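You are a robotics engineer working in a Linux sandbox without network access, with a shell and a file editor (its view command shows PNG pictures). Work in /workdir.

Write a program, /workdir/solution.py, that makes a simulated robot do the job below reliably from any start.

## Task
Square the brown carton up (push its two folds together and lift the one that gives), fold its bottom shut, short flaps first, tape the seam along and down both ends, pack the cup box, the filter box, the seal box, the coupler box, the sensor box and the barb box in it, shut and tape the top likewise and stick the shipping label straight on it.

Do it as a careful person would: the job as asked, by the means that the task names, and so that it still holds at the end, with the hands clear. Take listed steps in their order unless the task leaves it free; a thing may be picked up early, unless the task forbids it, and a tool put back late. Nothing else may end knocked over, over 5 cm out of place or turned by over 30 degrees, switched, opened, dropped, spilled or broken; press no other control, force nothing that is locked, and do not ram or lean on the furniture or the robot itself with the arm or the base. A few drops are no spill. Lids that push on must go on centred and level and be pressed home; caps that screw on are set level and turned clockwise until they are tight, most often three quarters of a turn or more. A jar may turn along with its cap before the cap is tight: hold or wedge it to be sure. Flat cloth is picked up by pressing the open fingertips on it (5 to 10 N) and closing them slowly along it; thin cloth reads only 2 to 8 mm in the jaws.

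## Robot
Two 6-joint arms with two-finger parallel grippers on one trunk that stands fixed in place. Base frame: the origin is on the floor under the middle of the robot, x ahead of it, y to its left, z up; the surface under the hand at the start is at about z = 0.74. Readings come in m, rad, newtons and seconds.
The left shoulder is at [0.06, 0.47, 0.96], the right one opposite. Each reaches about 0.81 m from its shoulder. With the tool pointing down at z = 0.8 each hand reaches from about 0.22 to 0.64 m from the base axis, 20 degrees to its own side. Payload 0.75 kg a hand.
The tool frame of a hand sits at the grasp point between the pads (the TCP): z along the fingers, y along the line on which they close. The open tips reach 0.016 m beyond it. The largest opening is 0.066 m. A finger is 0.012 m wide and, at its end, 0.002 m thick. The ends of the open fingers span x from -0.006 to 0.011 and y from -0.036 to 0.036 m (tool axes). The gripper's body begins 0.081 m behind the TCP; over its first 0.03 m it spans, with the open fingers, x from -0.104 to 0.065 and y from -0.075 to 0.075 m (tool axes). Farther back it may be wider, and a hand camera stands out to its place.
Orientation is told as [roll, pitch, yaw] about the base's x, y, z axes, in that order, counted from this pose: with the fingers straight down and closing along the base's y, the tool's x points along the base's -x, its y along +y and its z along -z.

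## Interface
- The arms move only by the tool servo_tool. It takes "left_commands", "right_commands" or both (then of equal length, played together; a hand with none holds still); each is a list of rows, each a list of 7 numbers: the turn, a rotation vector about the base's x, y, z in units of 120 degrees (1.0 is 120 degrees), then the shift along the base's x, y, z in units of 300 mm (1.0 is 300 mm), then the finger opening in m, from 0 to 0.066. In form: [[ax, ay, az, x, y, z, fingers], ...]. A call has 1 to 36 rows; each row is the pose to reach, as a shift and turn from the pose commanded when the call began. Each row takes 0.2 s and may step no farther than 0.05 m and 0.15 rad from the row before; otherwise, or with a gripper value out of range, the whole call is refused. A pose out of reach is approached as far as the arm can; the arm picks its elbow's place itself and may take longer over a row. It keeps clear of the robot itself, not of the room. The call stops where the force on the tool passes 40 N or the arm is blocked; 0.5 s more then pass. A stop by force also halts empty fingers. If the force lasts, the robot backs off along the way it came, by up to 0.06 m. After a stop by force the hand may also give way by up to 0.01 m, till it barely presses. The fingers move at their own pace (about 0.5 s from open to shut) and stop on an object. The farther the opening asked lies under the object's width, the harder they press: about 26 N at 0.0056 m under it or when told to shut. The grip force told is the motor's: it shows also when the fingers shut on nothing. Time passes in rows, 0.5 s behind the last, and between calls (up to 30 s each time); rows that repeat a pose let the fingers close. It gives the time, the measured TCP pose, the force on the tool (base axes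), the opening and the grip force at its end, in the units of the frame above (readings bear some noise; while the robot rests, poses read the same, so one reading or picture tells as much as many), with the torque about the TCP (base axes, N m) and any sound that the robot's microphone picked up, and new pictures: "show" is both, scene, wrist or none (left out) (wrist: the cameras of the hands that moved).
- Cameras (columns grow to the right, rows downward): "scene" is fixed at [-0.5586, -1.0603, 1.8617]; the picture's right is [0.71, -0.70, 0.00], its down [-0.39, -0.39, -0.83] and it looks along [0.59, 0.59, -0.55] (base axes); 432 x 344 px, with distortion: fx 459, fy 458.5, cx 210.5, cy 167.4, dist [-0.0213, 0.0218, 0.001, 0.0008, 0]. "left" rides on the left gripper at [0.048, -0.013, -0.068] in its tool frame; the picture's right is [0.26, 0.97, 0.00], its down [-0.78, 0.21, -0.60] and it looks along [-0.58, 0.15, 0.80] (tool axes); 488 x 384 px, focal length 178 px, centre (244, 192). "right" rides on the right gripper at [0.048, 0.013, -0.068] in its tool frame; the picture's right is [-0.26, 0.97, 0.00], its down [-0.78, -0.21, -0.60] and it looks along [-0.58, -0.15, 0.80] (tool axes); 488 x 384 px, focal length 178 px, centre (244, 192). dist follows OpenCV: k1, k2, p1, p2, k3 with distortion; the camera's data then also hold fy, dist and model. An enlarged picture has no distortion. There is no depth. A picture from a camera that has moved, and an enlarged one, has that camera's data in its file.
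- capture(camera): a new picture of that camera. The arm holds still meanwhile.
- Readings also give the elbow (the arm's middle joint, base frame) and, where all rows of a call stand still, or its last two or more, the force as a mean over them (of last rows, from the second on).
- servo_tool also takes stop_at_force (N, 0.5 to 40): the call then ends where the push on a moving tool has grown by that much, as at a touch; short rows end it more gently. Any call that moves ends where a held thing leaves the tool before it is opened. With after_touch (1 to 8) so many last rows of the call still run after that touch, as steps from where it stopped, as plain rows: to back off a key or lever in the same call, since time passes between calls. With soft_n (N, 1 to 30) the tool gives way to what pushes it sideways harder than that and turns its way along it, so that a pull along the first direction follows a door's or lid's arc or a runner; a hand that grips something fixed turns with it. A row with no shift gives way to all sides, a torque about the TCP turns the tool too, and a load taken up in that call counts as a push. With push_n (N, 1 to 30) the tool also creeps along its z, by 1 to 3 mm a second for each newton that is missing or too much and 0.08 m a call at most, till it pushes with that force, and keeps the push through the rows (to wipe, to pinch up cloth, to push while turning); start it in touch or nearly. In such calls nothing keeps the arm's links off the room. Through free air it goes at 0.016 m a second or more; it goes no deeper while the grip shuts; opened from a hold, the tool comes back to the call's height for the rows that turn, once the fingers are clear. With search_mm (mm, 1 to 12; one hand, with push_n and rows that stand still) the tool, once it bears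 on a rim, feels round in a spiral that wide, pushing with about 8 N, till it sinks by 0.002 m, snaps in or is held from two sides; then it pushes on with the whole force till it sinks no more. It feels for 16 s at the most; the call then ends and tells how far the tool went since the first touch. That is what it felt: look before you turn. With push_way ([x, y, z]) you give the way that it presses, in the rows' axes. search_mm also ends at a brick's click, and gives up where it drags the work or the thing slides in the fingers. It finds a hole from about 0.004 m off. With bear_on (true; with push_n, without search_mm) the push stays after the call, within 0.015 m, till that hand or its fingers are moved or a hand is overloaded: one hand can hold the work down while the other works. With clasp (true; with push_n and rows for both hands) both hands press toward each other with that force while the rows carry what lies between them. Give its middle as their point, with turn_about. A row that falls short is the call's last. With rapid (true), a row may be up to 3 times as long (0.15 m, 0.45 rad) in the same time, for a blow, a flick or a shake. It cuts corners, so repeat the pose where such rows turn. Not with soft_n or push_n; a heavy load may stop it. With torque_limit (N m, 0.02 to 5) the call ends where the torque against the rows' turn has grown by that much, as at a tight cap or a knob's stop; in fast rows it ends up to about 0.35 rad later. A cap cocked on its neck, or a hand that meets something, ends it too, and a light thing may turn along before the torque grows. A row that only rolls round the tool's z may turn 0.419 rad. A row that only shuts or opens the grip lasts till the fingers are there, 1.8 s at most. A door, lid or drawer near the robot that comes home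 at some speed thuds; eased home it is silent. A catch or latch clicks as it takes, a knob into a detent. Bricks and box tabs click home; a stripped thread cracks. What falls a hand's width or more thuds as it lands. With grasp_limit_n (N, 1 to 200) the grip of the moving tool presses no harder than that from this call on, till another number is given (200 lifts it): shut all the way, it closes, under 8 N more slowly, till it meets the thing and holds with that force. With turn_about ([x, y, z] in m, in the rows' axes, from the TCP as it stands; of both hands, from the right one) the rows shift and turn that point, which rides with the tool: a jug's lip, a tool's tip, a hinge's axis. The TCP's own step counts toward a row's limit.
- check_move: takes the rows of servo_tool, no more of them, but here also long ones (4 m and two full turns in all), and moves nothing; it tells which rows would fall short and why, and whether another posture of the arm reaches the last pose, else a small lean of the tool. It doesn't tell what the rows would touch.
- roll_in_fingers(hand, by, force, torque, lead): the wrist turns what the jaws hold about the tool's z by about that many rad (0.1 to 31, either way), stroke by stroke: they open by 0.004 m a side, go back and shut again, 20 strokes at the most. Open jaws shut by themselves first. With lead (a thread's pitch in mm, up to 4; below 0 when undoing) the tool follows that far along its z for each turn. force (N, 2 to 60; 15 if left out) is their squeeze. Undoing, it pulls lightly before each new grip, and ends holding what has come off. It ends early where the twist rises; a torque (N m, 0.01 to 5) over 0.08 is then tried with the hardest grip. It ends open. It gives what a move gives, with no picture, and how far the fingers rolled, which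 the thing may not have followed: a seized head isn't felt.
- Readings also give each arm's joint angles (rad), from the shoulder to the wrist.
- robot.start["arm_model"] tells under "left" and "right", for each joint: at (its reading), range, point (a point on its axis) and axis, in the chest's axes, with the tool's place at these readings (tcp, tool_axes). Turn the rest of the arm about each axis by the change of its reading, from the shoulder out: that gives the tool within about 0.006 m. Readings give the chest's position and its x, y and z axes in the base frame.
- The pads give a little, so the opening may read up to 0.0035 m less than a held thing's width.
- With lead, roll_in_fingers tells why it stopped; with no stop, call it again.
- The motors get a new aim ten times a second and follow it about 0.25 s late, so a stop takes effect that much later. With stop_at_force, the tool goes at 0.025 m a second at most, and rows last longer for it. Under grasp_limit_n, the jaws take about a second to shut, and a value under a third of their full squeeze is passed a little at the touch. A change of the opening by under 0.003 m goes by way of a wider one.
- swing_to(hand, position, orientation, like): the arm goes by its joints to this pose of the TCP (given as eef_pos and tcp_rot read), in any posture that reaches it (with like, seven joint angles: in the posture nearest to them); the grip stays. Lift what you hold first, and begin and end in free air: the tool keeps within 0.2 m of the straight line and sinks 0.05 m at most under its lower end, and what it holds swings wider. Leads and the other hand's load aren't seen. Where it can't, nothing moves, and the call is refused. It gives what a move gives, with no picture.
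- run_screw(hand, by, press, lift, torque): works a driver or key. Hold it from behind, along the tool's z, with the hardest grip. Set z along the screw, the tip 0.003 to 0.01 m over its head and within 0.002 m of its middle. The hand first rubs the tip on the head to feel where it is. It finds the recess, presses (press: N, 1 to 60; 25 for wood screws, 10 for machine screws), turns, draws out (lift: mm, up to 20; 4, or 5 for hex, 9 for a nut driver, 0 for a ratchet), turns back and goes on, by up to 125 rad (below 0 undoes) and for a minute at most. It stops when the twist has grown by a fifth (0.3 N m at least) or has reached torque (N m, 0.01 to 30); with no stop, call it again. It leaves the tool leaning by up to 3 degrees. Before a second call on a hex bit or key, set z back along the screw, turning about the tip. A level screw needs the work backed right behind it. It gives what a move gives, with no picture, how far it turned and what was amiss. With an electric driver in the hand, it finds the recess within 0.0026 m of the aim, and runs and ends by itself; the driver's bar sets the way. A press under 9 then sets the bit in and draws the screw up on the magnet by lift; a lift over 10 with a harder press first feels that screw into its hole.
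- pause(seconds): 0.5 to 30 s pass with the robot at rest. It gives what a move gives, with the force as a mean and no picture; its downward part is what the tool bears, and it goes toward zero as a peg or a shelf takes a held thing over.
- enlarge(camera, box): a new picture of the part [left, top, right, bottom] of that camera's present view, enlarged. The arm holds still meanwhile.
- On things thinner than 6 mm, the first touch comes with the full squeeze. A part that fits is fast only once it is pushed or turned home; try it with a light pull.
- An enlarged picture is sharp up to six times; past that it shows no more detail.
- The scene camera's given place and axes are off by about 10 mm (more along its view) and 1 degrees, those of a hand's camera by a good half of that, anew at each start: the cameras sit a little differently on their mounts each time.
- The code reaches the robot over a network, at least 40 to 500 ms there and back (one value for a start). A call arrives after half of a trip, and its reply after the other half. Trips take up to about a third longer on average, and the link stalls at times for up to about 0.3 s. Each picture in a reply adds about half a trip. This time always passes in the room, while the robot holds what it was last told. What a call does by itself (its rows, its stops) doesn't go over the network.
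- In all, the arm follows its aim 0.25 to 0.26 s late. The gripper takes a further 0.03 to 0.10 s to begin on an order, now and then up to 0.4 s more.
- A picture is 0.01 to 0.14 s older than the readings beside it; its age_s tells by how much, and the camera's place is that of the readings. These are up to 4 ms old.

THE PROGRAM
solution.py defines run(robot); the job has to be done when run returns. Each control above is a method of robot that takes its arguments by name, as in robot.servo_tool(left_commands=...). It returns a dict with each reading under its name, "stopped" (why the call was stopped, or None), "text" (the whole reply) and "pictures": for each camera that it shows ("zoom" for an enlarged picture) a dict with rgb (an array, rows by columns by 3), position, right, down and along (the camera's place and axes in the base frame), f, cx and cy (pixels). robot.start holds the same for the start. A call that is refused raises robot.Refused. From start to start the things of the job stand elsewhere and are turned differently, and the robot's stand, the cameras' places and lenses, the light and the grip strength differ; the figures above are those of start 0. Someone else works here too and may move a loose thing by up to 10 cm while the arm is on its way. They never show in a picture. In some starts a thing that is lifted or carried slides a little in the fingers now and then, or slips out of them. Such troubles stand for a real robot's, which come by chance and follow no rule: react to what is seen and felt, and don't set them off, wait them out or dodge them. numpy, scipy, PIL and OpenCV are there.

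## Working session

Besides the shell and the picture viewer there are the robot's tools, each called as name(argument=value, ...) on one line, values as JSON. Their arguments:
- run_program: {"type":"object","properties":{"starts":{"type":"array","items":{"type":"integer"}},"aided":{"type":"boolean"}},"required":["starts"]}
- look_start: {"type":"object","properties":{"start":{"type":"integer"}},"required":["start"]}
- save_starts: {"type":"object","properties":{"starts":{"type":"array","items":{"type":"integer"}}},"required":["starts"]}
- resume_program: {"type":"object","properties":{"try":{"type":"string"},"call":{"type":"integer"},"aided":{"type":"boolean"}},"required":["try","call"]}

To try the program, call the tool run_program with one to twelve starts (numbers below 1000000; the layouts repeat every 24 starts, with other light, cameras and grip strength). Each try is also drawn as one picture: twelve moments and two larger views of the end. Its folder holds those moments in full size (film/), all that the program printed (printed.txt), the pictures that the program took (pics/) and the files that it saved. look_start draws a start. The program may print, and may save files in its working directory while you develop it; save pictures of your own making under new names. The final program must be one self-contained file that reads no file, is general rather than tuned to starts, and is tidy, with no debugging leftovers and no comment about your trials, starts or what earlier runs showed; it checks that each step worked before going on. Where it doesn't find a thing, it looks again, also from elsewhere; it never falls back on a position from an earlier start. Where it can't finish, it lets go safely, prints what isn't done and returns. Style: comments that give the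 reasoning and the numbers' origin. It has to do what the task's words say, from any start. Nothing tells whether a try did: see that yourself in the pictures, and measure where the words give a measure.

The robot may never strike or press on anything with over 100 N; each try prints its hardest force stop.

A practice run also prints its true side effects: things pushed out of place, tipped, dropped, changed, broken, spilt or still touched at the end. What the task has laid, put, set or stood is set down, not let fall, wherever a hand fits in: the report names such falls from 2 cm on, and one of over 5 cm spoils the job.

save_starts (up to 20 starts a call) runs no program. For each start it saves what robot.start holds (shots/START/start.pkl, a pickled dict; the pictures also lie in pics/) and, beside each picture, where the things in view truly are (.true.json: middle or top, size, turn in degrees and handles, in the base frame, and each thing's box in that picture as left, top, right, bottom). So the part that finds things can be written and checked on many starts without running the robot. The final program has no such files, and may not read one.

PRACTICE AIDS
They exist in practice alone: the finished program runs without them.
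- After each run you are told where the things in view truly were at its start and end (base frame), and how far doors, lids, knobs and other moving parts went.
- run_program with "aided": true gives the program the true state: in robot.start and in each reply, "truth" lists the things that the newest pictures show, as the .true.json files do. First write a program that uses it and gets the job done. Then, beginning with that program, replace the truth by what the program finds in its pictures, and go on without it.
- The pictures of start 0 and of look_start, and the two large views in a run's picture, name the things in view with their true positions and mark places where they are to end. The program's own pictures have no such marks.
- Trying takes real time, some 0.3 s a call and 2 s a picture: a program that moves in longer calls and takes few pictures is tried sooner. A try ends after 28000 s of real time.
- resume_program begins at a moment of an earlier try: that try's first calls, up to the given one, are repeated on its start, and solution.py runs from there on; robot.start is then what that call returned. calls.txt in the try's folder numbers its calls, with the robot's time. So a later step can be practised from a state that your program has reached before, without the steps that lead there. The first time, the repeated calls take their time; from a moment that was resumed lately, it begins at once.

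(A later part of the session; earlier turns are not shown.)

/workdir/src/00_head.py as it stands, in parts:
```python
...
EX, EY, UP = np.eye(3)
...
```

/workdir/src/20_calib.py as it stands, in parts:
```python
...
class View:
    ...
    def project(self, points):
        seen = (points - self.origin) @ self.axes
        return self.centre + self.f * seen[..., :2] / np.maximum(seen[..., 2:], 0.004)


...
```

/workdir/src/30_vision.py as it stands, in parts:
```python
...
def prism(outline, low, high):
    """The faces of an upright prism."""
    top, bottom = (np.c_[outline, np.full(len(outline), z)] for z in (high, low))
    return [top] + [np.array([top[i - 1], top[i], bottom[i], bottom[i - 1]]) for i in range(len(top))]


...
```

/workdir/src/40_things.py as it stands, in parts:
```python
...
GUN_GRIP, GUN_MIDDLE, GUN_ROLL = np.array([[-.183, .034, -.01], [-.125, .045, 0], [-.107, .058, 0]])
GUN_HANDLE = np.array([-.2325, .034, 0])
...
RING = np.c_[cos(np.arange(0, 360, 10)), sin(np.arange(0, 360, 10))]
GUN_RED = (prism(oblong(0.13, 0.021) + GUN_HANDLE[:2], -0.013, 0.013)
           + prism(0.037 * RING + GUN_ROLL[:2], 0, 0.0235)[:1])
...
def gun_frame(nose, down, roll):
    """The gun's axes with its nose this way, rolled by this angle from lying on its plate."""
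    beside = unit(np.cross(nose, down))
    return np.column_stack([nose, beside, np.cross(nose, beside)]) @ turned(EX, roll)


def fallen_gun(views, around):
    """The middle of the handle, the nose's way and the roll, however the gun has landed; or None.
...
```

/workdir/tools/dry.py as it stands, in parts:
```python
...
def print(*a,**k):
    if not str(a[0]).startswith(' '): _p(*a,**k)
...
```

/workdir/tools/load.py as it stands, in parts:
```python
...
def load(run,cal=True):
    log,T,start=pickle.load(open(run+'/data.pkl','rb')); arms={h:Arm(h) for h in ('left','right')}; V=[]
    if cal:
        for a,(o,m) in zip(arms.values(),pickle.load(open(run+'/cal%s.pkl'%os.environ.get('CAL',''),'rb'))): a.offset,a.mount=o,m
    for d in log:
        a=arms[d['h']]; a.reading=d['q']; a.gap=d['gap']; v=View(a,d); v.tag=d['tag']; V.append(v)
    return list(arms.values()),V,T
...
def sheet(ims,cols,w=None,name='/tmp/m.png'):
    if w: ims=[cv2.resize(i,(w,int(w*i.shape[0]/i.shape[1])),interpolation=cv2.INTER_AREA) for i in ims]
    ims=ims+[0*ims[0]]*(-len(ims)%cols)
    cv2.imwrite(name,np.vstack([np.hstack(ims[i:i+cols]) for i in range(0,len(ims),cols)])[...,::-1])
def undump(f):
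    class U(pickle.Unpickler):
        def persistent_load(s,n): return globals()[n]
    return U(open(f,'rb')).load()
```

```bash
cd /workdir; cat src/10_arm.py
```

```text
# ---------------------------------------------------------------- arms

# Link lengths and joint ranges from robot.start["arm_model"], without its rigid third joint.
# The upper arm is cranked by CRANK; the elbow is kept a little short of straight.
UPPER_ARM, FOREARM, HAND, CRANK = 0.3059, 0.3001, 0.1997, 0.1974
TIPS = 0.016  # from the TCP to the ends of the fingers
LOWEST = np.array([-3.0, -1.75, 0.4, -3.02, -1.79, -3.02])
HIGHEST = np.array([3.0, 1.2, 3.05, 3.02, 2.16, 3.02])
WIDE = 0.066
NARROWEST = {'tape gun': 0.012, 'box': 0.029}  # an opening under this means that the thing is gone

# How each joint comes to rest off its command, fitted to joint readings: sag per N m of the
# arm's own weight, give per N m of outer load, and a dead band from friction that grows with load.
SAG = np.array([0, 2.8, 3.4, 15, 10, 15]) * 1e-3
GIVE = np.array([15, 5.5, 5.5, 15, 10, 45]) * 1e-3
FRICTION = np.array([4.9, 3.5, 4.5, 2.5, 2.5, 5]) * 1e-3
FRICTION_PER_NM = np.array([0, 1.1, 1, 1, 1, 0]) * 1e-3

# Outermost points of the hand, in tool axes from the fingertips: tips, rail, mounts and wrist.
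HULL = np.array([[0, .036, 0], [0, -.036, 0], [.03, .075, -.097], [.03, -.075, -.097],
                 [-.03, .075, -.097], [-.03, -.075, -.097], [-.105, 0, -.112], [.068, 0, -.09],
                 [.05, 0, -.216], [-.05, 0, -.216], [0, .05, -.216], [0, -.05, -.216]])

# What a hand is to do: the middle of its fingertips, its axes, its opening, the force it exerts.
Pose = namedtuple('Pose', 'p R gap push', defaults=[ZERO])
# The same with joint angles in place of p and R.
Posture = namedtuple('Posture', 'q gap push', defaults=[ZERO])


def shifted(pose, by, **changes):
    return pose._replace(p=pose.p + by, **changes)


def backed(pose, by, **changes):
    """The pose drawn back along the fingers, and pushing no more."""
    return shifted(pose, -by * pose.R[:, 2], push=ZERO, **changes)


def between(a, b, t):
    R = Rotation.from_rotvec(t * rotvec(b.R @ a.R.T)).as_matrix() @ a.R
    return Pose(a.p + t * (b.p - a.p), R, b.gap, a.push + t * (b.push - a.push))


class Arm:
    """Kinematics and state of one arm. Joint angles are true ones: reading plus offset."""

    def __init__(self, name):
        self.name = name
        self.side = 1 if name == 'left' else -1
        self.shoulder = np.array([0.06, 0.47 * self.side, 0.96])
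        self.offset = np.zeros(6)      # of the joints' zeros
        self.mount = np.zeros(6)       # shift and turn of the camera from its given place
        self.grey = np.full(3, 145.0)  # how that camera renders the grey table
        self.point = ZERO              # where the hand or its tool touches, from the fingertips
        self.holds = self.spot = None  # what it holds, and the array that tells where to look for that
        self.load = (0.0, ZERO)        # weight and middle of what it holds
        self.hull = HULL
        self.slack = np.zeros(6)       # the side of its dead band on which each joint rests
        self.posture = self.pose = self.command = None
        self.reading = self.gap = self.squeeze = None

    def unload(self):
        self.holds, self.point, self.load, self.hull = None, ZERO, (0.0, ZERO), HULL

    def chain(self, q):
        """Fingertips, tool axes, and a point on and the direction of each joint's axis."""
        mirror = -self.side
        waist = spin(2, mirror * q[0])
        elbow = self.shoulder + UPPER_ARM * waist @ spin(1, q[1] + CRANK)[:, 2]
        fore = waist @ spin(1, q[1] + q[2] - np.pi / 2) @ spin(0, mirror * q[3])
        wrist = elbow + FOREARM * fore[:, 0]
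        R = fore @ spin(1, q[4] + np.pi / 2) @ spin(2, mirror * q[5])
        points = np.array([self.shoulder, self.shoulder, elbow, wrist, wrist, wrist])
        ways = np.array([mirror * UP, waist[:, 1], waist[:, 1],
                         mirror * fore[:, 0], fore[:, 1], mirror * R[:, 2]])
        return wrist + (HAND + TIPS) * R[:, 2], R, points, ways

    def now(self):
        """Where the hand has truly got to."""
        return Pose(*self.chain(self.reading + self.offset)[:2], self.gap)

    def solve(self, pose, bend=1):
        """Joint angles for a pose, with the wrist bent this way (1 or -1)."""
        mirror = -self.side
        w = pose.p - (HAND + TIPS) * pose.R[:, 2] - self.shoulder
        reach = min(norm(w), UPPER_ARM + FOREARM - 0.002)
        waist = np.arctan2(w[1], w[0])
        lean = np.arctan2(norm(w[:2]), w[2]) - np.arccos(
            (UPPER_ARM ** 2 + reach ** 2 - FOREARM ** 2) / (2 * UPPER_ARM * reach))
        elbow = np.arccos((reach ** 2 - UPPER_ARM ** 2 - FOREARM ** 2) / (2 * UPPER_ARM * FOREARM))
        W = (spin(2, waist) @ spin(1, lean + elbow - np.pi / 2)).T @ pose.R @ spin(1, -np.pi / 2)
        q = [mirror * waist, lean - CRANK, elbow + CRANK,
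             mirror * np.arctan2(bend * W[1, 0], -bend * W[2, 0]),
             bend * np.arccos(np.clip(W[0, 0], -1, 1)),
             mirror * np.arctan2(bend * W[0, 1], bend * W[0, 2])]
        return self.follow(pose, np.clip((q - self.offset + np.pi) % (2 * np.pi) - np.pi, LOWEST, HIGHEST) + self.offset)

    def follow(self, pose, last):
        """Joint angles for a pose, near the last ones.

        The point that touches counts most (1 mm as much as 3 degrees), so at the end of the reach
        the tool leans instead of falling short. Weak pulls toward the last angles and toward an
        unrolled forearm keep a nearly straight wrist from whirling round.
        """
        q, goal = last, pose.p + pose.R @ self.point
        lowest, highest = LOWEST + self.offset, HIGHEST + self.offset
        for _ in range(30):
            p, R, points, ways = self.chain(q)
            p = p + R @ self.point
            error = np.r_[goal - p, 0.02 * rotvec(pose.R @ R.T), 0.0015 * (last - q), -0.0008 * q[3]]
            slope = np.vstack([np.cross(ways, p - points).T, 0.02 * ways.T, 0.0015 * np.eye(6),
                               0.0008 * np.eye(6)[3]])
            step = np.linalg.lstsq(slope, error, rcond=None)[0]
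            free = ~((q <= lowest) & (step < 0) | (q >= highest) & (step > 0))
            if not free.all():
                step = np.linalg.lstsq(slope * free, error, rcond=None)[0]
            q = np.clip(q + step / max(1, abs(step).max() / 0.2), lowest, highest)
            if abs(step).max() < 2e-3:
                break
        return q

    def rehearse(self, poses, bend):
        """The first joint angles for a run of poses, and how badly the arm would follow the run."""
        first = q = self.solve(poses[0], bend)
        worst = 0.0
        for a, b in zip(poses[:1] + poses, poses):
            parts = 1 + int(max(norm(b.p - a.p) / 0.05, norm(rotvec(b.R @ a.R.T)) / 0.25))
            for i in range(parts):
                pose = between(a, b, (i + 1) / parts)
                q = self.follow(pose, q)
                p, R = self.chain(q)[:2]
                worst = max(worst, norm(p - pose.p) * 10 + norm(rotvec(R @ pose.R.T))
                            + 0.1 * max(0, 0.3 - abs(q[4])))
        return first, worst + 0.002 * abs(first - self.posture.q).sum()

    def entry(self, poses):
        """The posture from which a run of poses is followed best."""
        q, _ = min((self.rehearse(poses, bend) for bend in (1, -1)), key=lambda trial: trial[1])
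        return Posture(q, poses[0].gap)

    def raised(self, q, floor):
        """The posture leaned back at the shoulder till the whole hand is above this height."""
        q = q.copy()
        for _ in range(20):
            p, R = self.chain(q)[:2]
            missing = floor - p[2] - (self.hull @ R[2]).min()
            if missing < 0.001:
                break
            q[1] -= missing / 0.7
        return q

    def aim(self, posture, moved):
        """The TCP pose to command so that the soft joints come to rest in this posture."""
        p, R, points, ways = self.chain(posture.q)
        shoulder, _, elbow, wrist = points[:4]

        def torque(at, force):
            return np.cross(ways, at - points) @ force

        # Weights of the upper arm, the forearm and the hand, on the joints that bear them.
        own = (torque(shoulder + 0.68 * (elbow - shoulder), -7.75 * UP) * [1, 1, 0, 0, 0, 0]
               + torque(elbow + 0.6 * (wrist - elbow), -7.16 * UP) * [1, 1, 1, 0, 0, 0]
               + torque(wrist + R @ [-0.005, 0, 0.09], -6.87 * UP))
        outer = torque(p + R @ self.point, posture.push) + torque(p + R @ self.load[1], self.load[0] * UP)
        self.slack = np.clip(self.slack + moved / 0.002, -1, 1)
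        lead = GIVE * outer - SAG * own + self.slack * (FRICTION + FRICTION_PER_NM * abs(own - outer))
        return backed(Pose(*self.chain(posture.q - self.offset + lead)[:2], posture.gap), TIPS)

    def adopt(self, posture):
        self.posture = posture
        self.pose = Pose(*self.chain(posture.q)[:2], posture.gap, posture.push)


class Rig:
    """Moves the two arms, singly or in step."""

    def __init__(self, robot):
        self.robot = robot
        self.arms = self.left, self.right = Arm('left'), Arm('right')
        self.heard = ''
        self.note(robot.start)
        for arm in self.arms:
            arm.adopt(Posture(arm.reading, WIDE))
            arm.command = backed(arm.pose, TIPS)

    def note(self, reply):
        for arm in self.arms:
            arm.reading = np.delete(reply[arm.name + '_joint angles'], 2)
            arm.gap = reply[arm.name + '_finger_gap']
            arm.squeeze = reply[arm.name + '_grasp_force']
        self.heard += ''.join(line for line in reply['text'].splitlines() if 'heard' in line)
        return reply

    def anchor(self, arm):
        """Rows count from the commanded pose, which no reading tells; a swing makes it known."""
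        command = arm.aim(arm.posture, 0.0)
        try:
            self.note(self.robot.swing_to(
                hand=arm.name, position=command.p.tolist(),
                orientation=Rotation.from_matrix(command.R @ DOWN).as_euler('xyz').tolist(),
                like=np.insert(arm.posture.q - arm.offset, 2, 0).tolist()))
        except self.robot.Refused as refusal:
            self.give_up([arm], refusal)
        arm.command = command

    def play(self, tracks, rest=0):
        """Plays equally long lists of postures, with more in between where they lie far apart."""
        rows = []
        for goals in zip(*tracks.values()):
            parts = 1
            for arm, goal in zip(tracks, goals):
                (p0, R0), (p1, R1) = arm.chain(arm.posture.q)[:2], arm.chain(goal.q)[:2]
                parts = max(parts, int(np.ceil(max(
                    norm(p1 - p0) / 0.034 + norm(goal.push - arm.posture.push) / 3,
                    norm(rotvec(R1 @ R0.T)) / 0.115, abs(goal.q - arm.posture.q).max() / 0.14))))
            for share in np.arange(1, parts + 1) / parts:
                rows.append([])
                for arm, goal in zip(tracks, goals):
                    q, _, push = (a + share * (b - a) for a, b in zip(arm.posture, goal))
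                    rows[-1].append(arm.aim(Posture(q, goal.gap, push), (goal.q - arm.posture.q) / parts))
            for arm, goal in zip(tracks, goals):
                arm.adopt(goal)
        rows += rows[-1:] * rest
        while rows:
            rows = self.send(list(tracks), rows)
        if any(abs(arm.reading + arm.offset - arm.posture.q).max() > 0.7 for arm in tracks):
            self.give_up(tracks, 'an arm has taken another posture than meant')

    def give_up(self, arms, reason):
        for arm in arms:
            arm.adopt(Posture(arm.reading + arm.offset, arm.command.gap))
        raise Mishap(reason)

    def send(self, arms, rows):
        """Sends as many rows as one call takes, in steps that it allows. Returns those left."""
        sent, last = [], [arm.command for arm in arms]
        while rows and len(sent) < 36:
            parts = np.ceil(max(max(norm(b.p - a.p) / 0.048, norm(rotvec(b.R @ a.R.T)) / 0.145)
                                for a, b in zip(last, rows[0])))
            last = rows.pop(0) if parts <= 1 else [between(a, b, 1 / parts) for a, b in zip(last, rows[0])]
            sent.append(last)
        idle = {arm: arm.reading for arm in self.arms if arm not in arms}
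        reply = self.note(self.robot.servo_tool(**{arm.name + '_commands': [
            np.r_[rotvec(pose.R @ arm.command.R.T) / np.radians(120), (pose.p - arm.command.p) / 0.3,
                  np.clip(pose.gap, 0, WIDE)].tolist() for pose in track]
            for arm, track in zip(arms, zip(*sent))}))
        stopped = reply['stopped'] or 'out of reach' in reply['text'] and 'a pose was out of reach'
        for arm, pose in zip(arms, last):
            arm.command = arm.aim(Posture(arm.reading + arm.offset, pose.gap), 0.0) if stopped else pose
        if reply['stopped']:  # a stop makes the measured pose the commanded one, for both arms
            for arm, reading in idle.items():
                arm.command = backed(Pose(*arm.chain(reading)[:2], arm.command.gap), TIPS)
        lost = [arm.holds for arm in self.arms if arm.holds and arm.gap < NARROWEST[arm.holds]]
        # The robot also stops when something that the fingers merely touched slides off them.
        if stopped and 'left the tool' in stopped and not lost:
            return sent[int(re.search(r'row (\d+)', stopped).group(1)) - 1:] + rows
        if stopped or lost:
            self.give_up(arms, 'the %s slipped out' % lost[0] if lost else stopped)
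        return rows

    def fly(self, tracks):
        """Like play, through free air. Rows cannot steer a straight wrist, so there the arms swing."""
        while any(tracks.values()):
            bends = [min(abs(posture.q[4] - arm.offset[4]) for arm, posture in zip(tracks, row))
                     for row in zip(*([arm.posture] + track for arm, track in tracks.items()))]
            count = np.argmax(np.r_[bends, 0] < 0.12) - 1
            if count > 0:
                self.play({arm: track[:count] for arm, track in tracks.items()})
            else:
                count = 4
                for arm, track in tracks.items():
                    arm.adopt(track[:count][-1])
                    self.anchor(arm)
            tracks = {arm: track[count:] for arm, track in tracks.items()}

    def move(self, paths, step=0.03, rest=0):
        """Moves hands in straight lines through their poses, by at most step in a row."""
        paths = {arm: [arm.pose] + ([path] if isinstance(path, Pose) else list(path))
                 for arm, path in paths.items()}
        tracks = {arm: [arm.posture] for arm in paths}
        for k in range(1, max(map(len, paths.values()))):
            legs = {arm: (path + path[-1:] * k)[k - 1:k + 1] for arm, path in paths.items()}
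            parts = 1 + int(max(max(norm(b.p - a.p), 0.12 * norm(rotvec(b.R @ a.R.T)))
                                for a, b in legs.values()) / step)
            for arm, (a, b) in legs.items():
                for i in range(parts):
                    pose = between(a, b, (i + 1) / parts)
                    tracks[arm].append(Posture(arm.follow(pose, tracks[arm][-1].q), pose.gap, pose.push))
        self.play({arm: track[1:] for arm, track in tracks.items()}, rest)
        for arm, path in paths.items():
            arm.pose = path[-1]

    def grip(self, arms, gap):
        self.move({arm: arm.pose._replace(gap=gap) for arm in arms}, rest=3)

    def travel(self, goals, floor):
        """Takes arms to postures by their joints, keeping the hands above a height on the way."""
        parts = 1 + int(max(abs(goal.q - arm.posture.q).max() for arm, goal in goals.items()) / 0.13)
        tracks = {}
        for arm, goal in goals.items():
            way = [arm.raised(q, floor) for q in np.linspace(arm.posture.q, goal.q, parts + 1)]
            tracks[arm] = [Posture(way[0], arm.posture.gap)] + [Posture(q, goal.gap) for q in way[1:]] + [goal]
        self.fly(tracks)

    def approach(self, paths, floor):
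        """Travels to the first pose of each path, in the posture that suits the whole path."""
        self.travel({arm: arm.entry(path) for arm, path in paths.items()}, floor)
        for arm, path in paths.items():
            arm.pose = path[0]

    def glide(self, arm, via, path):
        """Like approach, but with the fingertips led through given points in close quarters."""
        q, goal = arm.posture.q, arm.entry(path)
        corners = np.array([arm.pose.p, *via, path[0].p])
        lengths = np.r_[0, np.cumsum(norm(np.diff(corners, axis=0), axis=1))]
        parts = 1 + int(max(lengths[-1] / 0.018, abs(goal.q - q).max() / 0.13))
        track = []
        for share in np.arange(1, parts) / parts:
            point = [ramp(share * lengths[-1], lengths, values) for values in corners.T]
            q = arm.posture.q + share * (goal.q - arm.posture.q)
            for _ in range(5):
                p, _, points, ways = arm.chain(q)
                q[:3] += np.linalg.lstsq(np.cross(ways, p - points)[:3].T, point - p, rcond=0.05)[0]
            track.append(Posture(q, goal.gap))
        self.fly({arm: track + [goal]})
        arm.pose = path[0]

    def look(self, arms):
        return [View(arm, self.robot.capture(camera=arm.name)['pictures'][arm.name]) for arm in arms]
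```

```bash
cd /workdir; cat src/30_vision.py src/40_things.py
```

```text
# ---------------------------------------------------------------- finding things

# Hue (degrees in the plane of red less green and green less blue), and the saturations between
# which a pixel goes from not having the colour to having it.
HUES = {'card': (49, .02, .085), 'carton': (49, .02, .085), 'tape': (49, .1, .2), 'red': (3, .08, .2),
        'yellow': (77, .1, .2), 'green': (170, .09, .15), 'blue': (249, .15, .22)}
BOXES = {'cup': 'green', 'filter': 'white', 'seal': 'black', 'coupler': 'blue', 'sensor': 'red',
         'barb': 'yellow'}


def grey_of(views):
    """The typical colour of what is bright and pale, mostly the table."""
    pixels = np.concatenate([view.rgb[view.clear > 0][::17] for view in views]).astype(float)
    return np.median(pixels[(pixels.min(1) > 0.7 * pixels.max(1)) & (pixels.max(1) > 80)], axis=0)


def evidence(view, colour):
    """For each pixel: how far it has the colour, times its say; and its say."""
    r, g, b = cv2.split(((view.rgb + 1.0) / view.arm.grey).astype(np.float32))
    light = (r + g + b) / 3
    chroma = (r - g + 1j * (g - b)) / (3 * light + 0.03)
    say = view.clear

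    def disc(width):
        size = 1 + 2 * round(width / 2 * view.f / max(0.1, view.origin[2] - TABLE - 0.04))
        return cv2.getStructuringElement(cv2.MORPH_ELLIPSE, (size, size))

    if colour == 'black':
        has = ramp(light, [.36, .58], [1, 0]) * ramp(abs(chroma), [.05, .11], [1, 0])
    elif colour == 'white':  # in light or shade, the table has about 0.7 of a white thing's brightness
        brightest = np.maximum(cv2.dilate(cv2.blur(light, (3, 3)), disc(0.04)), 0.8)
        has = ramp(light / brightest, [.7, .9], [0, 1]) * ramp(abs(chroma), [.04, .09], [1, 0])
    else:
        hue, faint, full = HUES[colour]
        chroma = chroma * np.exp(-1j * np.radians(hue))
        has = ramp(chroma.real, [faint, full], [0, 1]) * ramp(abs(np.angle(chroma, deg=True)), [16, 28], [1, 0])
        has = has * ramp(light, [.12, .2], [0, 1])
        if colour in ('carton', 'tape'):  # what these surround belongs to them: packed boxes, the roll's hub
            has[ndimage.binary_fill_holes(has > 0.5) & (has <= 0.5)] = 1
        coloured = ramp(abs(chroma), [.1, .16], [0, 1]) * ramp(light, [.12, .2], [0, 1])
        # Dark grey has little say, as it may be an arm in front of the thing.
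        say = say * np.maximum.reduce([has, coloured, ramp(light, [.3, .6], [.05, 1])])
    if colour in BOXES.values():  # lettering, some 10 mm high, is no hole in a thing: fill it in
        has = cv2.morphologyEx(has, cv2.MORPH_CLOSE, disc(0.011))
    return np.dstack([has * say, say]).astype(np.float32)


def contrast(faces, views, maps):
    """How much more of a colour lies within the outline of these faces than in a rim round it."""
    sums = np.zeros((2, 2))
    for view, layers in zip(views, maps):
        outlines = [view.project(face) for face in faces]
        corners = np.concatenate(outlines)
        low = np.maximum(corners.min(0) - 6, 0).astype(int)
        high = np.clip(corners.max(0) + 7, low, layers.shape[1::-1]).astype(int)
        part = layers[low[1]:high[1], low[0]:high[0]]
        if part.size:
            inside = np.zeros(part.shape[:2], np.uint8)
            for outline in outlines:
                cv2.fillConvexPoly(inside, ((outline - low) * 16).astype(np.int32), 1, cv2.LINE_8, 4)
            rim = cv2.dilate(inside, np.ones((9, 9), np.uint8)) - inside
            for total, mask in zip(sums, (inside, rim)):
                total += np.array(cv2.mean(part, mask)[:2]) * cv2.countNonZero(mask)
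    # The constants count against a place of which hardly anything is seen.
    return sums[0, 0] / (sums[0, 1] + 60) - (sums[1, 0] + 20) / (sums[1, 1] + 20)


def find(views, colour, shape, guess, pitch, span=0):
    """Fits the outline of shape(*values) to a colour. Returns the values and their contrast.

    The best few points of a grid of this pitch, which reaches span either way, are refined.
    """
    maps = [evidence(view, colour) for view in views]
    guess, pitch = np.array(guess, float), np.array(pitch, float)

    def misfit(x):
        return -contrast(shape(*(guess + x * pitch)), views, maps)

    def refine(x, size):
        simplex = np.vstack([x, x + size * np.eye(len(x))])
        return minimize(misfit, x, method='Nelder-Mead',
                        options={'initial_simplex': simplex, 'xatol': abs(size) / 20, 'fatol': 1}).x

    counts = np.round(span / pitch).astype(int)
    grid = np.array(list(itertools.product(*(range(-n, n + 1) for n in counts))), float)
    best = min((refine(x, 0.7) for x in sorted(grid, key=misfit)[:4]), key=misfit)
    best = refine(refine(best, -0.5), 0.2)
    return guess + best * pitch, -misfit(best)


def table_edge(views):
    """The table's near edge as (x at y = 0, slope): the line with the darker floor all along it."""
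    y = np.linspace(-0.5, 0.6, 56)

    def step(line):
        points = np.c_[line[0] + line[1] * y, y, np.full_like(y, TABLE)]
        ratios = []
        for view in views:
            u, v = view.project(np.array([points - 0.008 * EX, points + 0.008 * EX])).round().astype(int).T
            seen = ((u >= 0) & (u < view.clear.shape[1]) & (v >= 0) & (v < view.clear.shape[0])).all(1)
            u, v = u[seen], v[seen]
            light = view.rgb[v, u].sum(2)[view.clear[v, u].all(1)] + 60.0
            ratios += list(np.clip(light[:, 1] / light[:, 0] - 1, -0.3, 0.3))
        return sum(ratios) / (len(ratios) + 20)

    return max(itertools.product(np.arange(0.17, 0.48, 0.005), np.arange(-0.2, 0.21, 0.02)), key=step)


def prism(outline, low, high):
    """The faces of an upright prism."""
    top, bottom = (np.c_[outline, np.full(len(outline), z)] for z in (high, low))
    return [top] + [np.array([top[i - 1], top[i], bottom[i], bottom[i - 1]]) for i in range(len(top))]


def oblong(length, width):
    return np.array([[1, 1], [-1, 1], [-1, -1], [1, -1]]) * [length / 2, width / 2]


def placed(faces, x, y, yaw):
    R = yawed(yaw)
    return [face @ R.T + [x, y, 0] for face in faces]


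# ---------------------------------------------------------------- the things of the job

# The carton: half its length and width between the walls' middles, half the card's thickness,
# and a flap's length. The short flaps hinge a little below the rim, to lie under the long ones.
HALF_LENGTH, HALF_WIDTH, SKIN, FLAP, SHORT_DROP = 0.1115, 0.0815, 0.002, 0.08, 0.0055
END = HALF_LENGTH + SKIN
UPRIGHT = TABLE + 0.096          # height of the rim when it stands on its shut bottom
UPSIDE_DOWN = UPRIGHT + 0.0805   # and when it stands on its open top flaps

BOX = np.array([0.056, 0.04, 0.035])
BOARD = TABLE + 0.008
LABEL_LENGTH, LABEL_WIDTH, FEEDER = 0.114, 0.076, TABLE + 0.075

# The tape gun, from the middle of its roller: x toward the nose, y toward the blade's side,
# z up as it lies. It is held by the front of its handle, near its centre of gravity.
ROLLER, GUN_LEVEL, GUN_WEIGHT = 0.012, TABLE + 0.029, 3.45
GUN_GRIP, GUN_MIDDLE, GUN_ROLL = np.array([[-.183, .034, -.01], [-.125, .045, 0], [-.107, .058, 0]])
GUN_HANDLE = np.array([-.2325, .034, 0])
GUN_HUB = np.array([-.13, .058, .0235])  # the part of it that the hand's camera sees
GUN_IN_HAND = np.diag([1.0, -1.0, -1.0])
RING = np.c_[cos(np.arange(0, 360, 10)), sin(np.arange(0, 360, 10))]
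GUN_RED = (prism(oblong(0.13, 0.021) + GUN_HANDLE[:2], -0.013, 0.013)
           + prism(0.037 * RING + GUN_ROLL[:2], 0, 0.0235)[:1])
GUN_HULL = np.array([[x, y, z] for x, y in ((.012, -.012), (.012, .03), (-.107, .115), (-.3, .034))
                     for z in (-.029, .029)])


class Stand:
    """Where the carton stands.

    s runs along the seam toward the left arm, n across it away from the robot, z up from the rim.
    A flap's angle is 0 when it stands straight up and 90 when it is shut.
    """

    def __init__(self, x, y, azimuth, rim):
        self.spot, self.rim = np.array([x, y, azimuth]), rim
        self.s = yawed(azimuth)[:, 0]
        self.n = np.cross(self.s, UP)

    def way(self, s, n, z=0.0):
        return s * self.s + n * self.n + z * UP

    def at(self, s, n, z=0.0):
        return np.r_[self.spot[:2], self.rim] + self.way(s, n, z)

    def local(self, point):
        return (point - self.at(0, 0)) @ np.column_stack([self.s, self.n, UP])

    def toward(self, spot, t):
        return Stand(*(self.spot + t * (spot - self.spot)), self.rim)

    def leaning(self, to_s, to_n, x):
        """Tool axes that point down with the wrist leaning by these angles along s and n."""
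        return axes(-self.way(sin(to_s) / cos(to_s), sin(to_n) / cos(to_n), 1), x)

    def on_short(self, end, angle, out, off=0.0, n=0.0):
        """A point this far out from the crease of a short flap, and off its outer side."""
        return self.at(end * (HALF_LENGTH - out * sin(angle) + off * cos(angle)), n,
                       out * cos(angle) + off * sin(angle) - SHORT_DROP)

    def on_long(self, side, angle, out, off=0.0, s=0.0):
        return self.at(s, side * (HALF_WIDTH - out * sin(angle) + off * cos(angle)),
                       out * cos(angle) + off * sin(angle))

    def faces(self, short, long):
        faces = placed(prism(oblong(2 * END, 2 * (HALF_WIDTH + SKIN)), TABLE, self.rim), *self.spot)
        corners = ((0, 1), (0, -1), (FLAP, -1), (FLAP, 1))
        for k in (1, -1):
            faces.append(np.array([self.on_short(k, short, out, 0, i * (HALF_WIDTH - SKIN)) for out, i in corners]))
            faces.append(np.array([self.on_long(k, long, out, 0, i * HALF_LENGTH) for out, i in corners]))
        return faces


def sleeve(x, y, azimuth, shear):
    """The carton lying on its front wall, whose middle is given; the end walls rise by shear."""
    lying = Stand(x, y, azimuth, TABLE + SKIN)
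    rise = 2 * HALF_WIDTH * lying.way(-cos(shear), 0, sin(shear)) + 2 * SKIN * UP
    folds = [lying.at(END, 0), lying.at(END, 0) + rise, lying.at(-END, 0) + rise, lying.at(-END, 0)]
    half = (UPSIDE_DOWN + FLAP - TABLE) / 2 * lying.n
    return [np.array([a + half, a - half, b - half, b + half]) for a, b in zip(folds, folds[1:] + folds)]


def small_box(colour):
    """The shape of a box on the board. Of the white one only the top stands out."""
    faces = prism(oblong(*BOX[:2]), BOARD, BOARD + BOX[2])[:1 if colour == 'white' else None]
    return lambda x, y, yaw: placed(faces, x, y, yaw)


def lying_gun(x, y, yaw):
    """The gun's red parts; x and y are those of the place where it is gripped."""
    return placed([face + [-GUN_GRIP[0], -GUN_GRIP[1], GUN_LEVEL] for face in GUN_RED], x, y, yaw)


def gun_frame(nose, down, roll):
    """The gun's axes with its nose this way, rolled by this angle from lying on its plate."""
    beside = unit(np.cross(nose, down))
    return np.column_stack([nose, beside, np.cross(nose, beside)]) @ turned(EX, roll)


def fallen_gun(views, around):
    """The middle of the handle, the nose's way and the roll, however the gun has landed; or None.

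    The handle is the long lump of space that is red in all views but one, in which it may be hidden.
    The outline of the roll of tape then tells which end is which, and which side is up.
    """
    steps = np.arange(-0.3, 0.3, 0.006)
    cells = np.stack(np.meshgrid(around[0] + steps, around[1] + steps, TABLE + steps[steps > 0]), -1)
    rows = cells.reshape(len(steps), -1, 3)
    red, say = sum(cv2.remap(evidence(view, 'red'), np.float32(view.project(rows)), None, cv2.INTER_LINEAR)
                   for view in views).reshape(-1, 2).T
    lumps, _ = ndimage.label(((red > 2.5) & (red > say - 1.2)).reshape(cells.shape[:3]))
    tape, maps = prism(0.0565 * RING + GUN_ROLL[:2], -0.024, 0.024), [evidence(view, 'tape') for view in views]
    best, found = 0.3, None
    for lump in np.flatnonzero(np.bincount(lumps.ravel()) > 100)[1:]:
        points = cells[lumps == lump]
        middle = points.mean(0)
        way = np.linalg.eigh(np.cov(points.T))[1][:, -1]
        for nose, roll in itertools.product((way, -way), (0, 90, -90, 180)):
            G = gun_frame(nose, -UP, roll)
            quality = contrast([middle + (face - GUN_HANDLE) @ G.T for face in tape], views, maps)
            if quality > best and np.ptp(points @ way) > 0.095:
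                best, found = quality, (middle, nose, roll)
    return found


def seated_gun(forward, deeper, droop, pry):
    """The roller's place and the gun's axes in the hand.

    The hub has slid by forward and deeper, the nose has sunk by droop, and the handle has pried
    the fingers apart by turning between them.
    """
    G = turned(EY, -droop) @ GUN_IN_HAND
    roller = GUN_IN_HAND @ (GUN_HUB - GUN_GRIP) + [forward, 0, deeper] - G @ GUN_HUB
    return yawed(pry) @ roller, yawed(pry) @ G


def gun_seat(view, hand, seat):
    """Measures how the gun sits in the hand, from its hub and the end of its handle."""
    *slid, droop, pry = seat
    view.clear = np.uint8(np.indices(view.clear.shape)[0] < 0.55 * len(view.clear))

    def held(points, *values):
        roller, G = seated_gun(*values, pry)
        return hand.p + (roller + points @ G.T) @ hand.R.T

    for _ in range(2):
        slid, quality = find([view], 'red', lambda *v: [held(face, *v, droop) for face in GUN_RED],
                             slid, [.005, .005], .015)
        # Glare can whiten the handle, so its end is the first sharp step in colour along it.
        a, b = (view.project(held(np.array([x, .032, .013]), *slid, angle)) for x, angle in ((-.22, 0), (-.296, 25)))
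        line = np.clip(np.linspace(a, b, int(norm(b - a))), 0, np.array(view.clear.shape[::-1]) - 1)
        u, v = line.round().astype(int).T
        colours = cv2.blur(view.rgb.astype(float), (5, 1))[v, u]
        steps = norm(colours[2:] - colours[:-2], axis=1)
        first = np.argmax(steps >= min(20, steps.max()))
        end = v[first + 1 + steps[first:first + 5].argmax()]
        droop = min(np.arange(-30, 45, 0.25), key=lambda angle: abs(
            view.project(held(np.array([-.296, .034, .012]), *slid, angle))[1] - end))
    if quality < 0.6 or abs(droop) > 20:
        raise Mishap('the tape gun has shifted in the fingers')
    return *slid, droop, pry


def taped(view, carton):
    """Whether the seam differs in tint from the card beside it, all along this arm's half of it."""
    side = view.arm.side
    stations = ([(side * s, SKIN) for s in np.arange(0, 0.101, 0.0125)]
                + [(side * END, z) for z in (-0.012, -0.022, -0.032)])
    points = np.array([[carton.at(s, n, z) for n in (-.01, .01, -.036, .036)] for s, z in stations])
    u, v = np.clip(view.project(points), 0, np.array(view.clear.shape[::-1]) - 1).round().astype(int).T
    tint = np.log(cv2.blur(view.rgb + 4.0, (5, 3))[v, u])
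    difference = (tint[:2] - tint[2:]).mean(0).std(1)
    return (difference > 0.06).all()


def covered(view, middle, yaw):
    """Whether something hides the card where a box's top should be; glare can bleach its colour."""
    top, = placed(prism(0.8 * oblong(*BOX[:2]), 0, BOARD + BOX[2])[:1], *middle[:2], yaw)
    mask = cv2.fillConvexPoly(np.zeros_like(view.clear), view.project(top).astype(np.int32), 1) & view.clear
    return mask.any() and cv2.mean(evidence(view, 'card'), mask)[0] < 0.65


def flat_label(x, y, yaw, height=FEEDER):
    return placed(prism(oblong(LABEL_LENGTH, LABEL_WIDTH), 0, height)[:1], x, y, yaw)
```

```bash
cd /workdir; cat dev/dev.py dev/run.py; cat tools/load.py tools/s.sh tools/o.sh
```

```text
# ================= development layer
import sys,os,pickle,shutil,time,json
np.set_printoptions(precision=3,suppress=True,linewidth=200)
class Spy:
    """wraps the robot: counts calls, keeps the truth"""
    def __init__(s,robot,n=0):
        s.r=robot; s.n=n; s.T={}; s.start=robot.start; s.Refused=robot.Refused; s.take(robot.start)
        s.real=sys.stdout; sys.stdout=open('out.txt','w',buffering=1); shutil.copy('/workdir/solution.py','sol.py')
    def take(s,r):
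        for t in r.get('truth',[]): s.T[t['name'].replace('brown carton ','')]=t
        if 't' in r: s.last=r
        ex=[l for l in r['text'].split('\n') if l and not l.startswith(('left_','right_','chest','t:','taken','stops so far')) and 'times;' not in l and 'joints allow' not in l]
        if len(ex)==1 and 'heard' in ex[0]: print(' '+ex[0].replace('heard: ','').replace('rip','r').replace(', ',''),end='')
        elif ex: print('  [%d]'%s.n,'; '.join(ex).replace('heard: ',''),end='' if len(ex)==1 and 'heard' in ex[0] else '\n')
        return r
    def __getattr__(s,k):
        def f(**kw):
            s.n+=1; return s.take(getattr(s.r,k)(**kw))
        return f
def dump(obj,f):
    class P(pickle.Pickler):
        def persistent_id(s,o): return o.__name__ if isinstance(o,type) and o.__module__==Arm.__module__ else None
    with open(f,'wb') as h: P(h).dump(obj)
def undump(f):
    class U(pickle.Unpickler):
        def persistent_load(s,n): return globals()[n]
    return U(open(f,'rb')).load()
import glob,traceback
CFG=dict(plan=None,stop=None,zoom=True,fine=())
exec(open('/workdir/dev/cfg.py').read(),CFG)
START=int(os.getcwd().split('start')[-1].split('_')[0]); RUN=os.path.basename(os.getcwd())
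HOOK='survey slide_flat crack_open open_sleeve stand_up bring_to_gun fold_short_flaps hold_seam take_gun run_tape return_gun check_tape turn_back turn_over spread_flaps pack take_label lay_label press_label stick_label'.split()
def w180(a,m=180): return (a+m/2)%m-m/2
def mm(v): return ' '.join('%.0f'%(1e3*x) for x in v)
def zoom(job,c=None,half=.22,tag=''):
    p=job.scene
    if c is None: c=np.r_[job.carton.spot[:2],max(.8,job.carton.rim)]
    v=np.asarray(c)-p['position']; z=v@p['along']; u=p['cx']+p['f']*(v@p['right'])/z; w=p['cy']+p['f']*(v@p['down'])/z; h=half*p['f']/z
    r=job.robot.enlarge(camera='scene',box=[int(max(0,u-h)),int(max(0,w-h*.8)),int(min(432,u+h)),int(min(344,w+h*.8))])
    im=r['pictures']['zoom']['rgb'][...,::-1].copy(); os.makedirs('z',exist_ok=True); cv2.imwrite('z/%03d_%s.jpg'%(job.robot.n,tag),im)
    return {t['name'].replace('brown carton ',''):t for t in r.get('truth',[])}
TOLD={}
def tell(job,T):
    s=''
    def new(k,v):
        old=TOLD.get(k); TOLD[k]=v; return '' if v==old else v
    if 'brown carton' in T: t=T['brown carton']; s+=new('c',' C %s y%.0f t%.0f'%(mm(t['centre']),t['yaw'],t['tilt']))
    for k in('bottom','top'):
        v=['%.0f'%T[n]['now'] if n in T else '-' for n in('%s %s flap'%(w,k) for w in('left','right','front','back'))]
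        if set(v)-{'-','0'}: s+=new(k,' %s[%s]'%(k[0],' '.join(v) if set(v)-{'-','90','89'} else 'shut'))
    if 'left wall' in T: s+=new('sq',' sq%.0f'%T['left wall']['now'] if abs(T['left wall']['now']-89)>2.5 else ' sq')
    if 'shipping label' in T and T['shipping label']['centre'][1]>-.33: t=T['shipping label']; s+=' label %s y%.0f t%.0f %s'%(mm(t['centre']),t['yaw'],t['tilt'],t['foot_top_z'])
    if job.right.holds=='tape gun' and 'handles' in T.get('red tape gun',{}): s+=' GUN %.0f %.0f d%.0f p%.0f'%tuple(trueseat(job,T)*[1e3,1e3,1,1])
    return s
def trueseat(job,T):
    t=T['red tape gun']; p,R=job.right.now()[:2]; h=(np.array(t['handles'][0])-p)@R; d=(np.array(t['centre'])-t['handles'][0])@R
    droop=np.degrees(np.arcsin(np.clip(d[2]/.0935,-1,1))); pry=heading(d)+np.degrees(np.arctan2(.017,.0935*cos(droop)))
    o,G=seated_gun(0,0,droop,pry); e=h-o-G@[-.235,.034,0]
    return np.array([e[0],e[2],droop,pry])
def closeup(job,arm,c,half,tag=''):
    v=job.look([arm])[0]; u=v.project(c); h=half*v.f/((c-v.origin)@v.axes[:,2])
    r=job.robot.enlarge(camera=arm.name,box=[int(max(0,u[0]-h)),int(max(0,u[1]-h*.8)),int(min(488,u[0]+h)),int(min(384,u[1]+h*.8))])
    p=r['pictures']['zoom']; os.makedirs('c',exist_ok=True); cv2.imwrite('c/%03d_%s.jpg'%(job.robot.n,tag),p['rgb'][...,::-1].copy()); dump((View(arm,p),v,job.carton),'c/%03d_%s.pkl'%(job.robot.n,tag))
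    print('closeup',p['rgb'].shape,p['f'],p['cx'],p['cy'],u.round(),np.round(p['along']@v.axes,2))
def corners(job):
    s=''
    for a in job.arms:
        p,R=a.now()[:2]; c=[job.carton.local(p+k*R[:,1]*a.gap/2-.006*R[:,0]) for k in(1,-1)]
        s+=' %s s%.1f/%.1f z%.1f/%.1f'%(a.name[0],c[0][0]*1e3,c[1][0]*1e3,c[0][2]*1e3,c[1][2]*1e3)
    T=zoom(job,job.right.now().p,.07); return s+' sq%s tilt%s %s'%(T.get('left wall',{}).get('now'),T.get('brown carton',{}).get('tilt'),T.get('brown carton',{}).get('centre'))
def keep(job):
    d={k:v for k,v in job.__dict__.items() if k!='robot'}
    dump((d,job.robot.n,job.robot.T,job.robot.last['t'],np.r_[job.robot.last['left_joint angles'],job.robot.last['right_joint angles']]),'/workdir/states/%s_%d.pkl'%(RUN,job.robot.n))
def hook(name):
    f=getattr(Job,name)
    def g(job,*a,**k):
        try: r=f(job,*a,**k)
        except Mishap as e:
            print('!! %s: %s'%(name,e)); zoom(job,tag='MISHAP_'+name); keep(job); raise
        s=tell(job,zoom(job,tag=name)) if CFG['zoom'] and (name!='pack' or a[0]=='barb') else ''
        print('[%d] %.0fs %s%s'%(job.robot.n,job.robot.last['t'],name,s)); keep(job)
        if name=='survey': pickle.dump((job.robot.T,job.edge),open('/workdir/states/lay%d.pk'%(START%24),'wb')) if job.robot.T else 0
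        if CFG['stop']==name: raise SystemExit
        return r
    setattr(Job,name,g)
for n in HOOK: hook(n)
_find=find; FOUND=[]
def find(views,colour,shape,guess,*a,**k):
    v,q=_find(views,colour,shape,guess,*a,**k); FOUND.append((views,colour,shape(*v),v,q)); return v,q
_seek=Job.seek
def seek(job,name,*a,**k):
    FOUND.clear()
    try: return _seek(job,name,*a,**k)
    finally:
      if FOUND:
        views,colour,faces,v,q=FOUND[-1]; T=job.robot.T; s=''
        t=T.get({'carton':'brown carton inside','tape gun':'red tape gun','label':'shipping label'}.get(name,name))
        if t and 'carton' not in name:
            c=np.array(t['handles'][0])+.052*yawed(t['yaw'])[:,0] if name=='tape gun' else np.array(t['centre']); s=' err %s %.0f°'%(mm(v[:2]-c[:2]),w180(v[2]-t['yaw'],90))
        if name=='label' and v[1]>-.3: print('   label',mm(job.carton.local(v)[:2]),'%.1f q%.2f'%(v[2]-job.carton.spot[2],q))
        if len(FOUND)>1 or CFG.get('loud'): print('   see %s: %s %s q%s%s'%(name,mm(v[:2]),np.round(v[2:]),' '.join('%.2f'%f[4] for f in FOUND),s))
        os.makedirs('v',exist_ok=True)
        dump((views,colour,faces,v,q,T),'v/%03d_%s.pkl'%(job.robot.n,name.split()[0]))
        for i,w in enumerate(views):
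            im=w.rgb[...,::-1].copy(); cv2.polylines(im,[w.project(f).round().astype(np.int32) for f in faces],True,(0,255,0),1); cv2.imwrite('v/%03d_%s%d.jpg'%(job.robot.n,name.split()[0],i),im)
Job.seek=seek
_ss=Job.see_seat
def see_seat(job):
    FOUND.clear()
    try: _ss(job)
    finally:
        t=trueseat(job,job.robot.T) if 'red tape gun' in job.robot.T else np.zeros(4); os.makedirs('v',exist_ok=True); dump((FOUND[-1][0],job.right.now(),t),'v/%03d_seat.pkl'%job.robot.n)
        print('   seat %.0f %.0f d%.1f p%.1f'%tuple(job.seat*[1e3,1e3,1,1]),'true %.0f %.0f d%.1f p%.1f'%tuple(t*[1e3,1e3,1,1]),'q%.2f'%FOUND[-1][4])
Job.see_seat=see_seat
_taped=taped; NT=[0]
def taped(view,c):
    NT[0]+=1; os.makedirs('v',exist_ok=True); dump((view,c),'v/t%d_seam.pkl'%NT[0]); cv2.imwrite('v/t%d_seam.jpg'%NT[0],view.rgb[...,::-1].copy())
    side=view.arm.side; st=[(side*s,SKIN) for s in np.arange(0,.101,.0125)]+[(side*END,z) for z in(-.012,-.022,-.032)]
    u,v=np.clip(view.project(np.array([[c.at(s,n,z) for n in(-.01,.01,-.036,.036)] for s,z in st])),0,[487,383]).round().astype(int).T
    t=np.log(cv2.blur(view.rgb+4.,(5,3))[v,u]); print(' tint%.0f'%(100*(t[:2]-t[2:]).mean(0).std(1).min()),end=' '); return _taped(view,c)
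_cov=covered
def covered(view,m,yaw):
    top,=placed(prism(.8*oblong(*BOX[:2]),0,BOARD+BOX[2])[:1],*m[:2],yaw); k=cv2.fillConvexPoly(np.zeros_like(view.clear),view.project(top).astype(np.int32),1)
    print(' bare%.2f'%cv2.mean(evidence(view,'card'),k)[0],end=' '); return _cov(view,m,yaw)
_roll=Job.roll
def roll(job,*a):
    d=_roll(job,*a); print(' <%.0f p%.0f>'%(d*1e3,job.seat[3]),end=''); return d
Job.roll=roll
OFF=open('/workdir/solution.py').read().split('\n').index('# '+'-'*64+' the job')
_play=Rig.play
def play(job,tracks,rest=0):
    f=sys._getframe(1)
    while f.f_code.co_name in('move','grip','travel','approach','reach','park','glide','fly'): f=f.f_back
    n=len(next(iter(tracks.values()))); m=CFG.get('chunk',999)
    if f.f_code.co_name in CFG['fine'] and n>m*1.4:
        for i in range(0,n,m): play1(job,{a:t[i:i+m] for a,t in tracks.items()},rest*(i+m>=n),f)
    else: play1(job,tracks,rest,f)
def play1(job,tracks,rest,f):
    try: _play(job,tracks,rest)
    finally:
        s=''; fine=f.f_code.co_name in CFG['fine']
        for a in tracks:
            n=a.now(); p,R=a.chain(a.posture.q)[:2]; e=n.p+n.R@a.point-p-R@a.point; dq=abs(a.reading+a.offset-a.posture.q).max()
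            if fine or (norm(e)>.012 or dq>.2) and f.f_lineno>OFF: s+=' %s %s dq%.2f g%.0f'%(a.name[0],mm(e),dq,1e3*a.gap)
        if fine: s=eval(CFG['probe'],{**globals(),'job':job,'s':s}) if CFG.get('probe') else s+tell(job,zoom(job,tag=str(f.f_lineno-OFF)))
        if s: print('    [%d] %s:%d%s'%(job.robot.n,f.f_code.co_name,f.f_lineno-OFF,s))
Rig.play=play
_run=globals().get('run')
def run(robot):
    robot=Spy(robot); t0=time.time()
    Job.scene=robot.start['pictures'].get('scene') or pickle.load(open('/workdir/states/scene%d.pkl'%START,'rb'))
    if robot.start['t']==0: pickle.dump({k:v for k,v in Job.scene.items() if k!='rgb'},open('/workdir/states/scene%d.pkl'%START,'wb'))
    try:
        if robot.start['t']==0 and _run and not CFG['plan']: return _run(robot)
        job=Job(robot)
        if robot.start['t']>0:
            q=np.r_[robot.start['left_joint angles'],robot.start['right_joint angles']]
            S=[undump(f) for f in sorted(glob.glob('/workdir/states/*_start%d_*.pkl'%START))[::-1]]
            d,robot.n,T,t,q1=min(S,key=lambda s:abs(s[3]-robot.start['t'])+100*abs(q-s[4]).max()); job.__dict__.update(d); robot.T={**T,**robot.T}
            for a in job.arms:
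                for k,v in Arm(a.name).__dict__.items(): a.__dict__.setdefault(k,v)
                if len(a.command)==2: a.command=Pose(*a.command,a.posture.gap)
            print('resumed',robot.n,'dt %.1f dq %.3f'%(t-robot.start['t'],abs(q-q1).max()))
        plan=CFG['plan']
        if isinstance(plan,dict): plan=plan[START]
        if isinstance(plan,str): exec(plan,{**globals(),'job':job,'self':job,'rest':lambda k:[f() for _,f in job.steps()[k:]]})
        else: [f() for _,f in job.steps()]
    except SystemExit: pass
    except Mishap as e: print('MISHAP',e)
    except Exception: print(traceback.format_exc()[-900:])
    finally: print('real %.0fs'%(time.time()-t0))
def rol(job):
    T=zoom(job); p,R=job.right.now()[:2]
    if 'handles' not in T.get('red tape gun',{}): return ' -'
    t=trueseat(job,T); return ' roller %s (%s) pry %.0f/%.0f F%.1f'%(mm(job.carton.local(p+R@seated_gun(*t)[0])),mm(job.carton.local(p+R@job.right.point)[::2]),t[3],job.seat[3],norm(job.right.posture.push))
def gun_truth(job):
    t=zoom(job,np.r_[job.gun[:2]+[.05,.05],.8],.3,'gun').get('red tape gun'); print('GUN',t and {k:t[k] for k in t if k in('centre','yaw','tilt','handles','foot_top_z')})
def drop(job,poses):
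    r=job.right; job.move({r:poses},.015); job.gun[:2]=r.now().p[:2]; r.unload(); job.grip([r],.034); job.move({r:r.pose},rest=6); gun_truth(job)
    job.let_go([r]); gun_truth(job)
def gun_views(job):
    V=[job.view([job.right],np.r_[job.gun[:2],.8],v)[0] for v in .25*np.array([[-.3,0,1],[-.25,.7,.75],[.1,1,.6],[-.9,.4,.7]])]
    dump((V,job.robot.T['red tape gun'],job.carton),'fallen.pkl'); os.makedirs('z',exist_ok=True)
    for i,v in enumerate(V): cv2.imwrite('z/v%d.jpg'%i,v.rgb[...,::-1].copy())
import glob,pickle,sys,time,os
exec(''.join(open(f).read() for f in sorted(glob.glob('/workdir/src/*.py'))))
np.set_printoptions(precision=2,suppress=True,linewidth=200)
def load(run,cal=True):
    log,T,start=pickle.load(open(run+'/data.pkl','rb')); arms={h:Arm(h) for h in ('left','right')}; V=[]
    if cal:
        for a,(o,m) in zip(arms.values(),pickle.load(open(run+'/cal%s.pkl'%os.environ.get('CAL',''),'rb'))): a.offset,a.mount=o,m
    for d in log:
        a=arms[d['h']]; a.reading=d['q']; a.gap=d['gap']; v=View(a,d); v.tag=d['tag']; V.append(v)
    return list(arms.values()),V,T
RUNS=sorted(glob.glob('/workdir/runs/04[34]_*'))
def sheet(ims,cols,w=None,name='/tmp/m.png'):
    if w: ims=[cv2.resize(i,(w,int(w*i.shape[0]/i.shape[1])),interpolation=cv2.INTER_AREA) for i in ims]
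    ims=ims+[0*ims[0]]*(-len(ims)%cols)
    cv2.imwrite(name,np.vstack([np.hstack(ims[i:i+cols]) for i in range(0,len(ims),cols)])[...,::-1])
def undump(f):
    class U(pickle.Unpickler):
        def persistent_load(s,n): return globals()[n]
    return U(open(f,'rb')).load()
#!/bin/bash
# s.sh [run number] [extra grep pattern]: the troubles of a batch
cd /workdir/runs; n=${1:-.}; [ "$n" = . ] && n=$(ls -d * | tail -1 | cut -c1-3)
for d in $(ls -dv ${n}_*); do echo "== $d $(grep -o '\] [0-9]*s [a-z_]*' $d/out.txt | tail -1)"; grep -E "Trying|Not done|Traceback|Error${2:+|$2}" $d/out.txt | cut -c1-${W:-130} | uniq -c | sed 's/^ *1 //' | head -${H:-8}; done
#!/bin/bash
# o.sh [run-glob] [cols] [width] [picture-glob]: out.txt of the last run(s) and a montage
cd /workdir/runs; n=$(ls -d * | tail -1 | cut -c1-3); g=${1:-.}; [ "$g" = . ] && g="${n}_*"
for d in $g; do echo "== $d"; sed "s/ [bt]\[[-0 ]*\]//g; s/ dq0.0[012]//g" $d/out.txt | cut -c1-150; done; rm -f /tmp/m.png; /workdir/tools/mont.py ${2:-5} ${3:-300} $(for d in $g; do ls $d/${4:-z/*}.jpg 2>/dev/null; done)
```

```bash
cd /workdir; cat > tools/tfall.py <<'E'
exec(open('tools/load.py').read())
ims=[]
for f in sys.argv[1:]:
    V,t,c=undump(f)
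    t0=time.time(); r=fallen_gun(V,np.array([.55,-.25])); print(f,len(V),r,'%.1fs'%(time.time()-t0),t.get('handles'),t['centre'])
    for v in V:
        im=v.rgb.copy()
        if r:
            m,n,roll=r; G=gun_frame(n,-UP,roll)
            F=GUN_RED+prism(0.0565 * RING + GUN_ROLL[:2], -0.024, 0.024)[:1]
            cv2.polylines(im,[v.project(m+(f_-GUN_HANDLE)@G.T).round().astype(np.int32) for f_ in F],True,(0,255,0),1)
        ims.append(im)
sheet(ims,4,380)
E
ls runs/08*/fallen.pkl; python3 tools/tfall.py runs/086_start34/fallen.pkl; cat runs/08[2-6]*/out.txt | grep -E "GUN|resumed" | cut -c1-220
```

```text
runs/082_start34/fallen.pkl
runs/083_start34/fallen.pkl
runs/084_start34/fallen.pkl
runs/085_start19/fallen.pkl
resumed 174 dt -0.3 dq 0.002
GUN None
GUN None
resumed 174 dt -0.3 dq 0.002
 thudGUN None
GUN None
resumed 174 dt -0.3 dq 0.002
GUN None
GUN None
resumed 425 dt -0.2 dq 0.002
GUN {'centre': [0.617, -0.168, 0.827], 'yaw': 139.0, 'tilt': 90, 'foot_top_z': [0.671, 0.983], 'handles': [[0.654, -0.2, 0.908]]}
GUN {'centre': [0.619, -0.17, 0.827], 'yaw': 139.0, 'tilt': 90, 'foot_top_z': [0.671, 0.983], 'handles': [[0.656, -0.202, 0.908]]}
resumed 164 dt -53.5 dq 0.636Traceback (most recent call last):
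  File "/workdir/tools/tfall.py", line 4, in <module>
    V,t,c=undump(f)
          ~~~~~~^^^
  File "<string>", line 19, in undump
FileNotFoundError: [Errno 2] No such file or directory: 'runs/086_start34/fallen.pkl'
```

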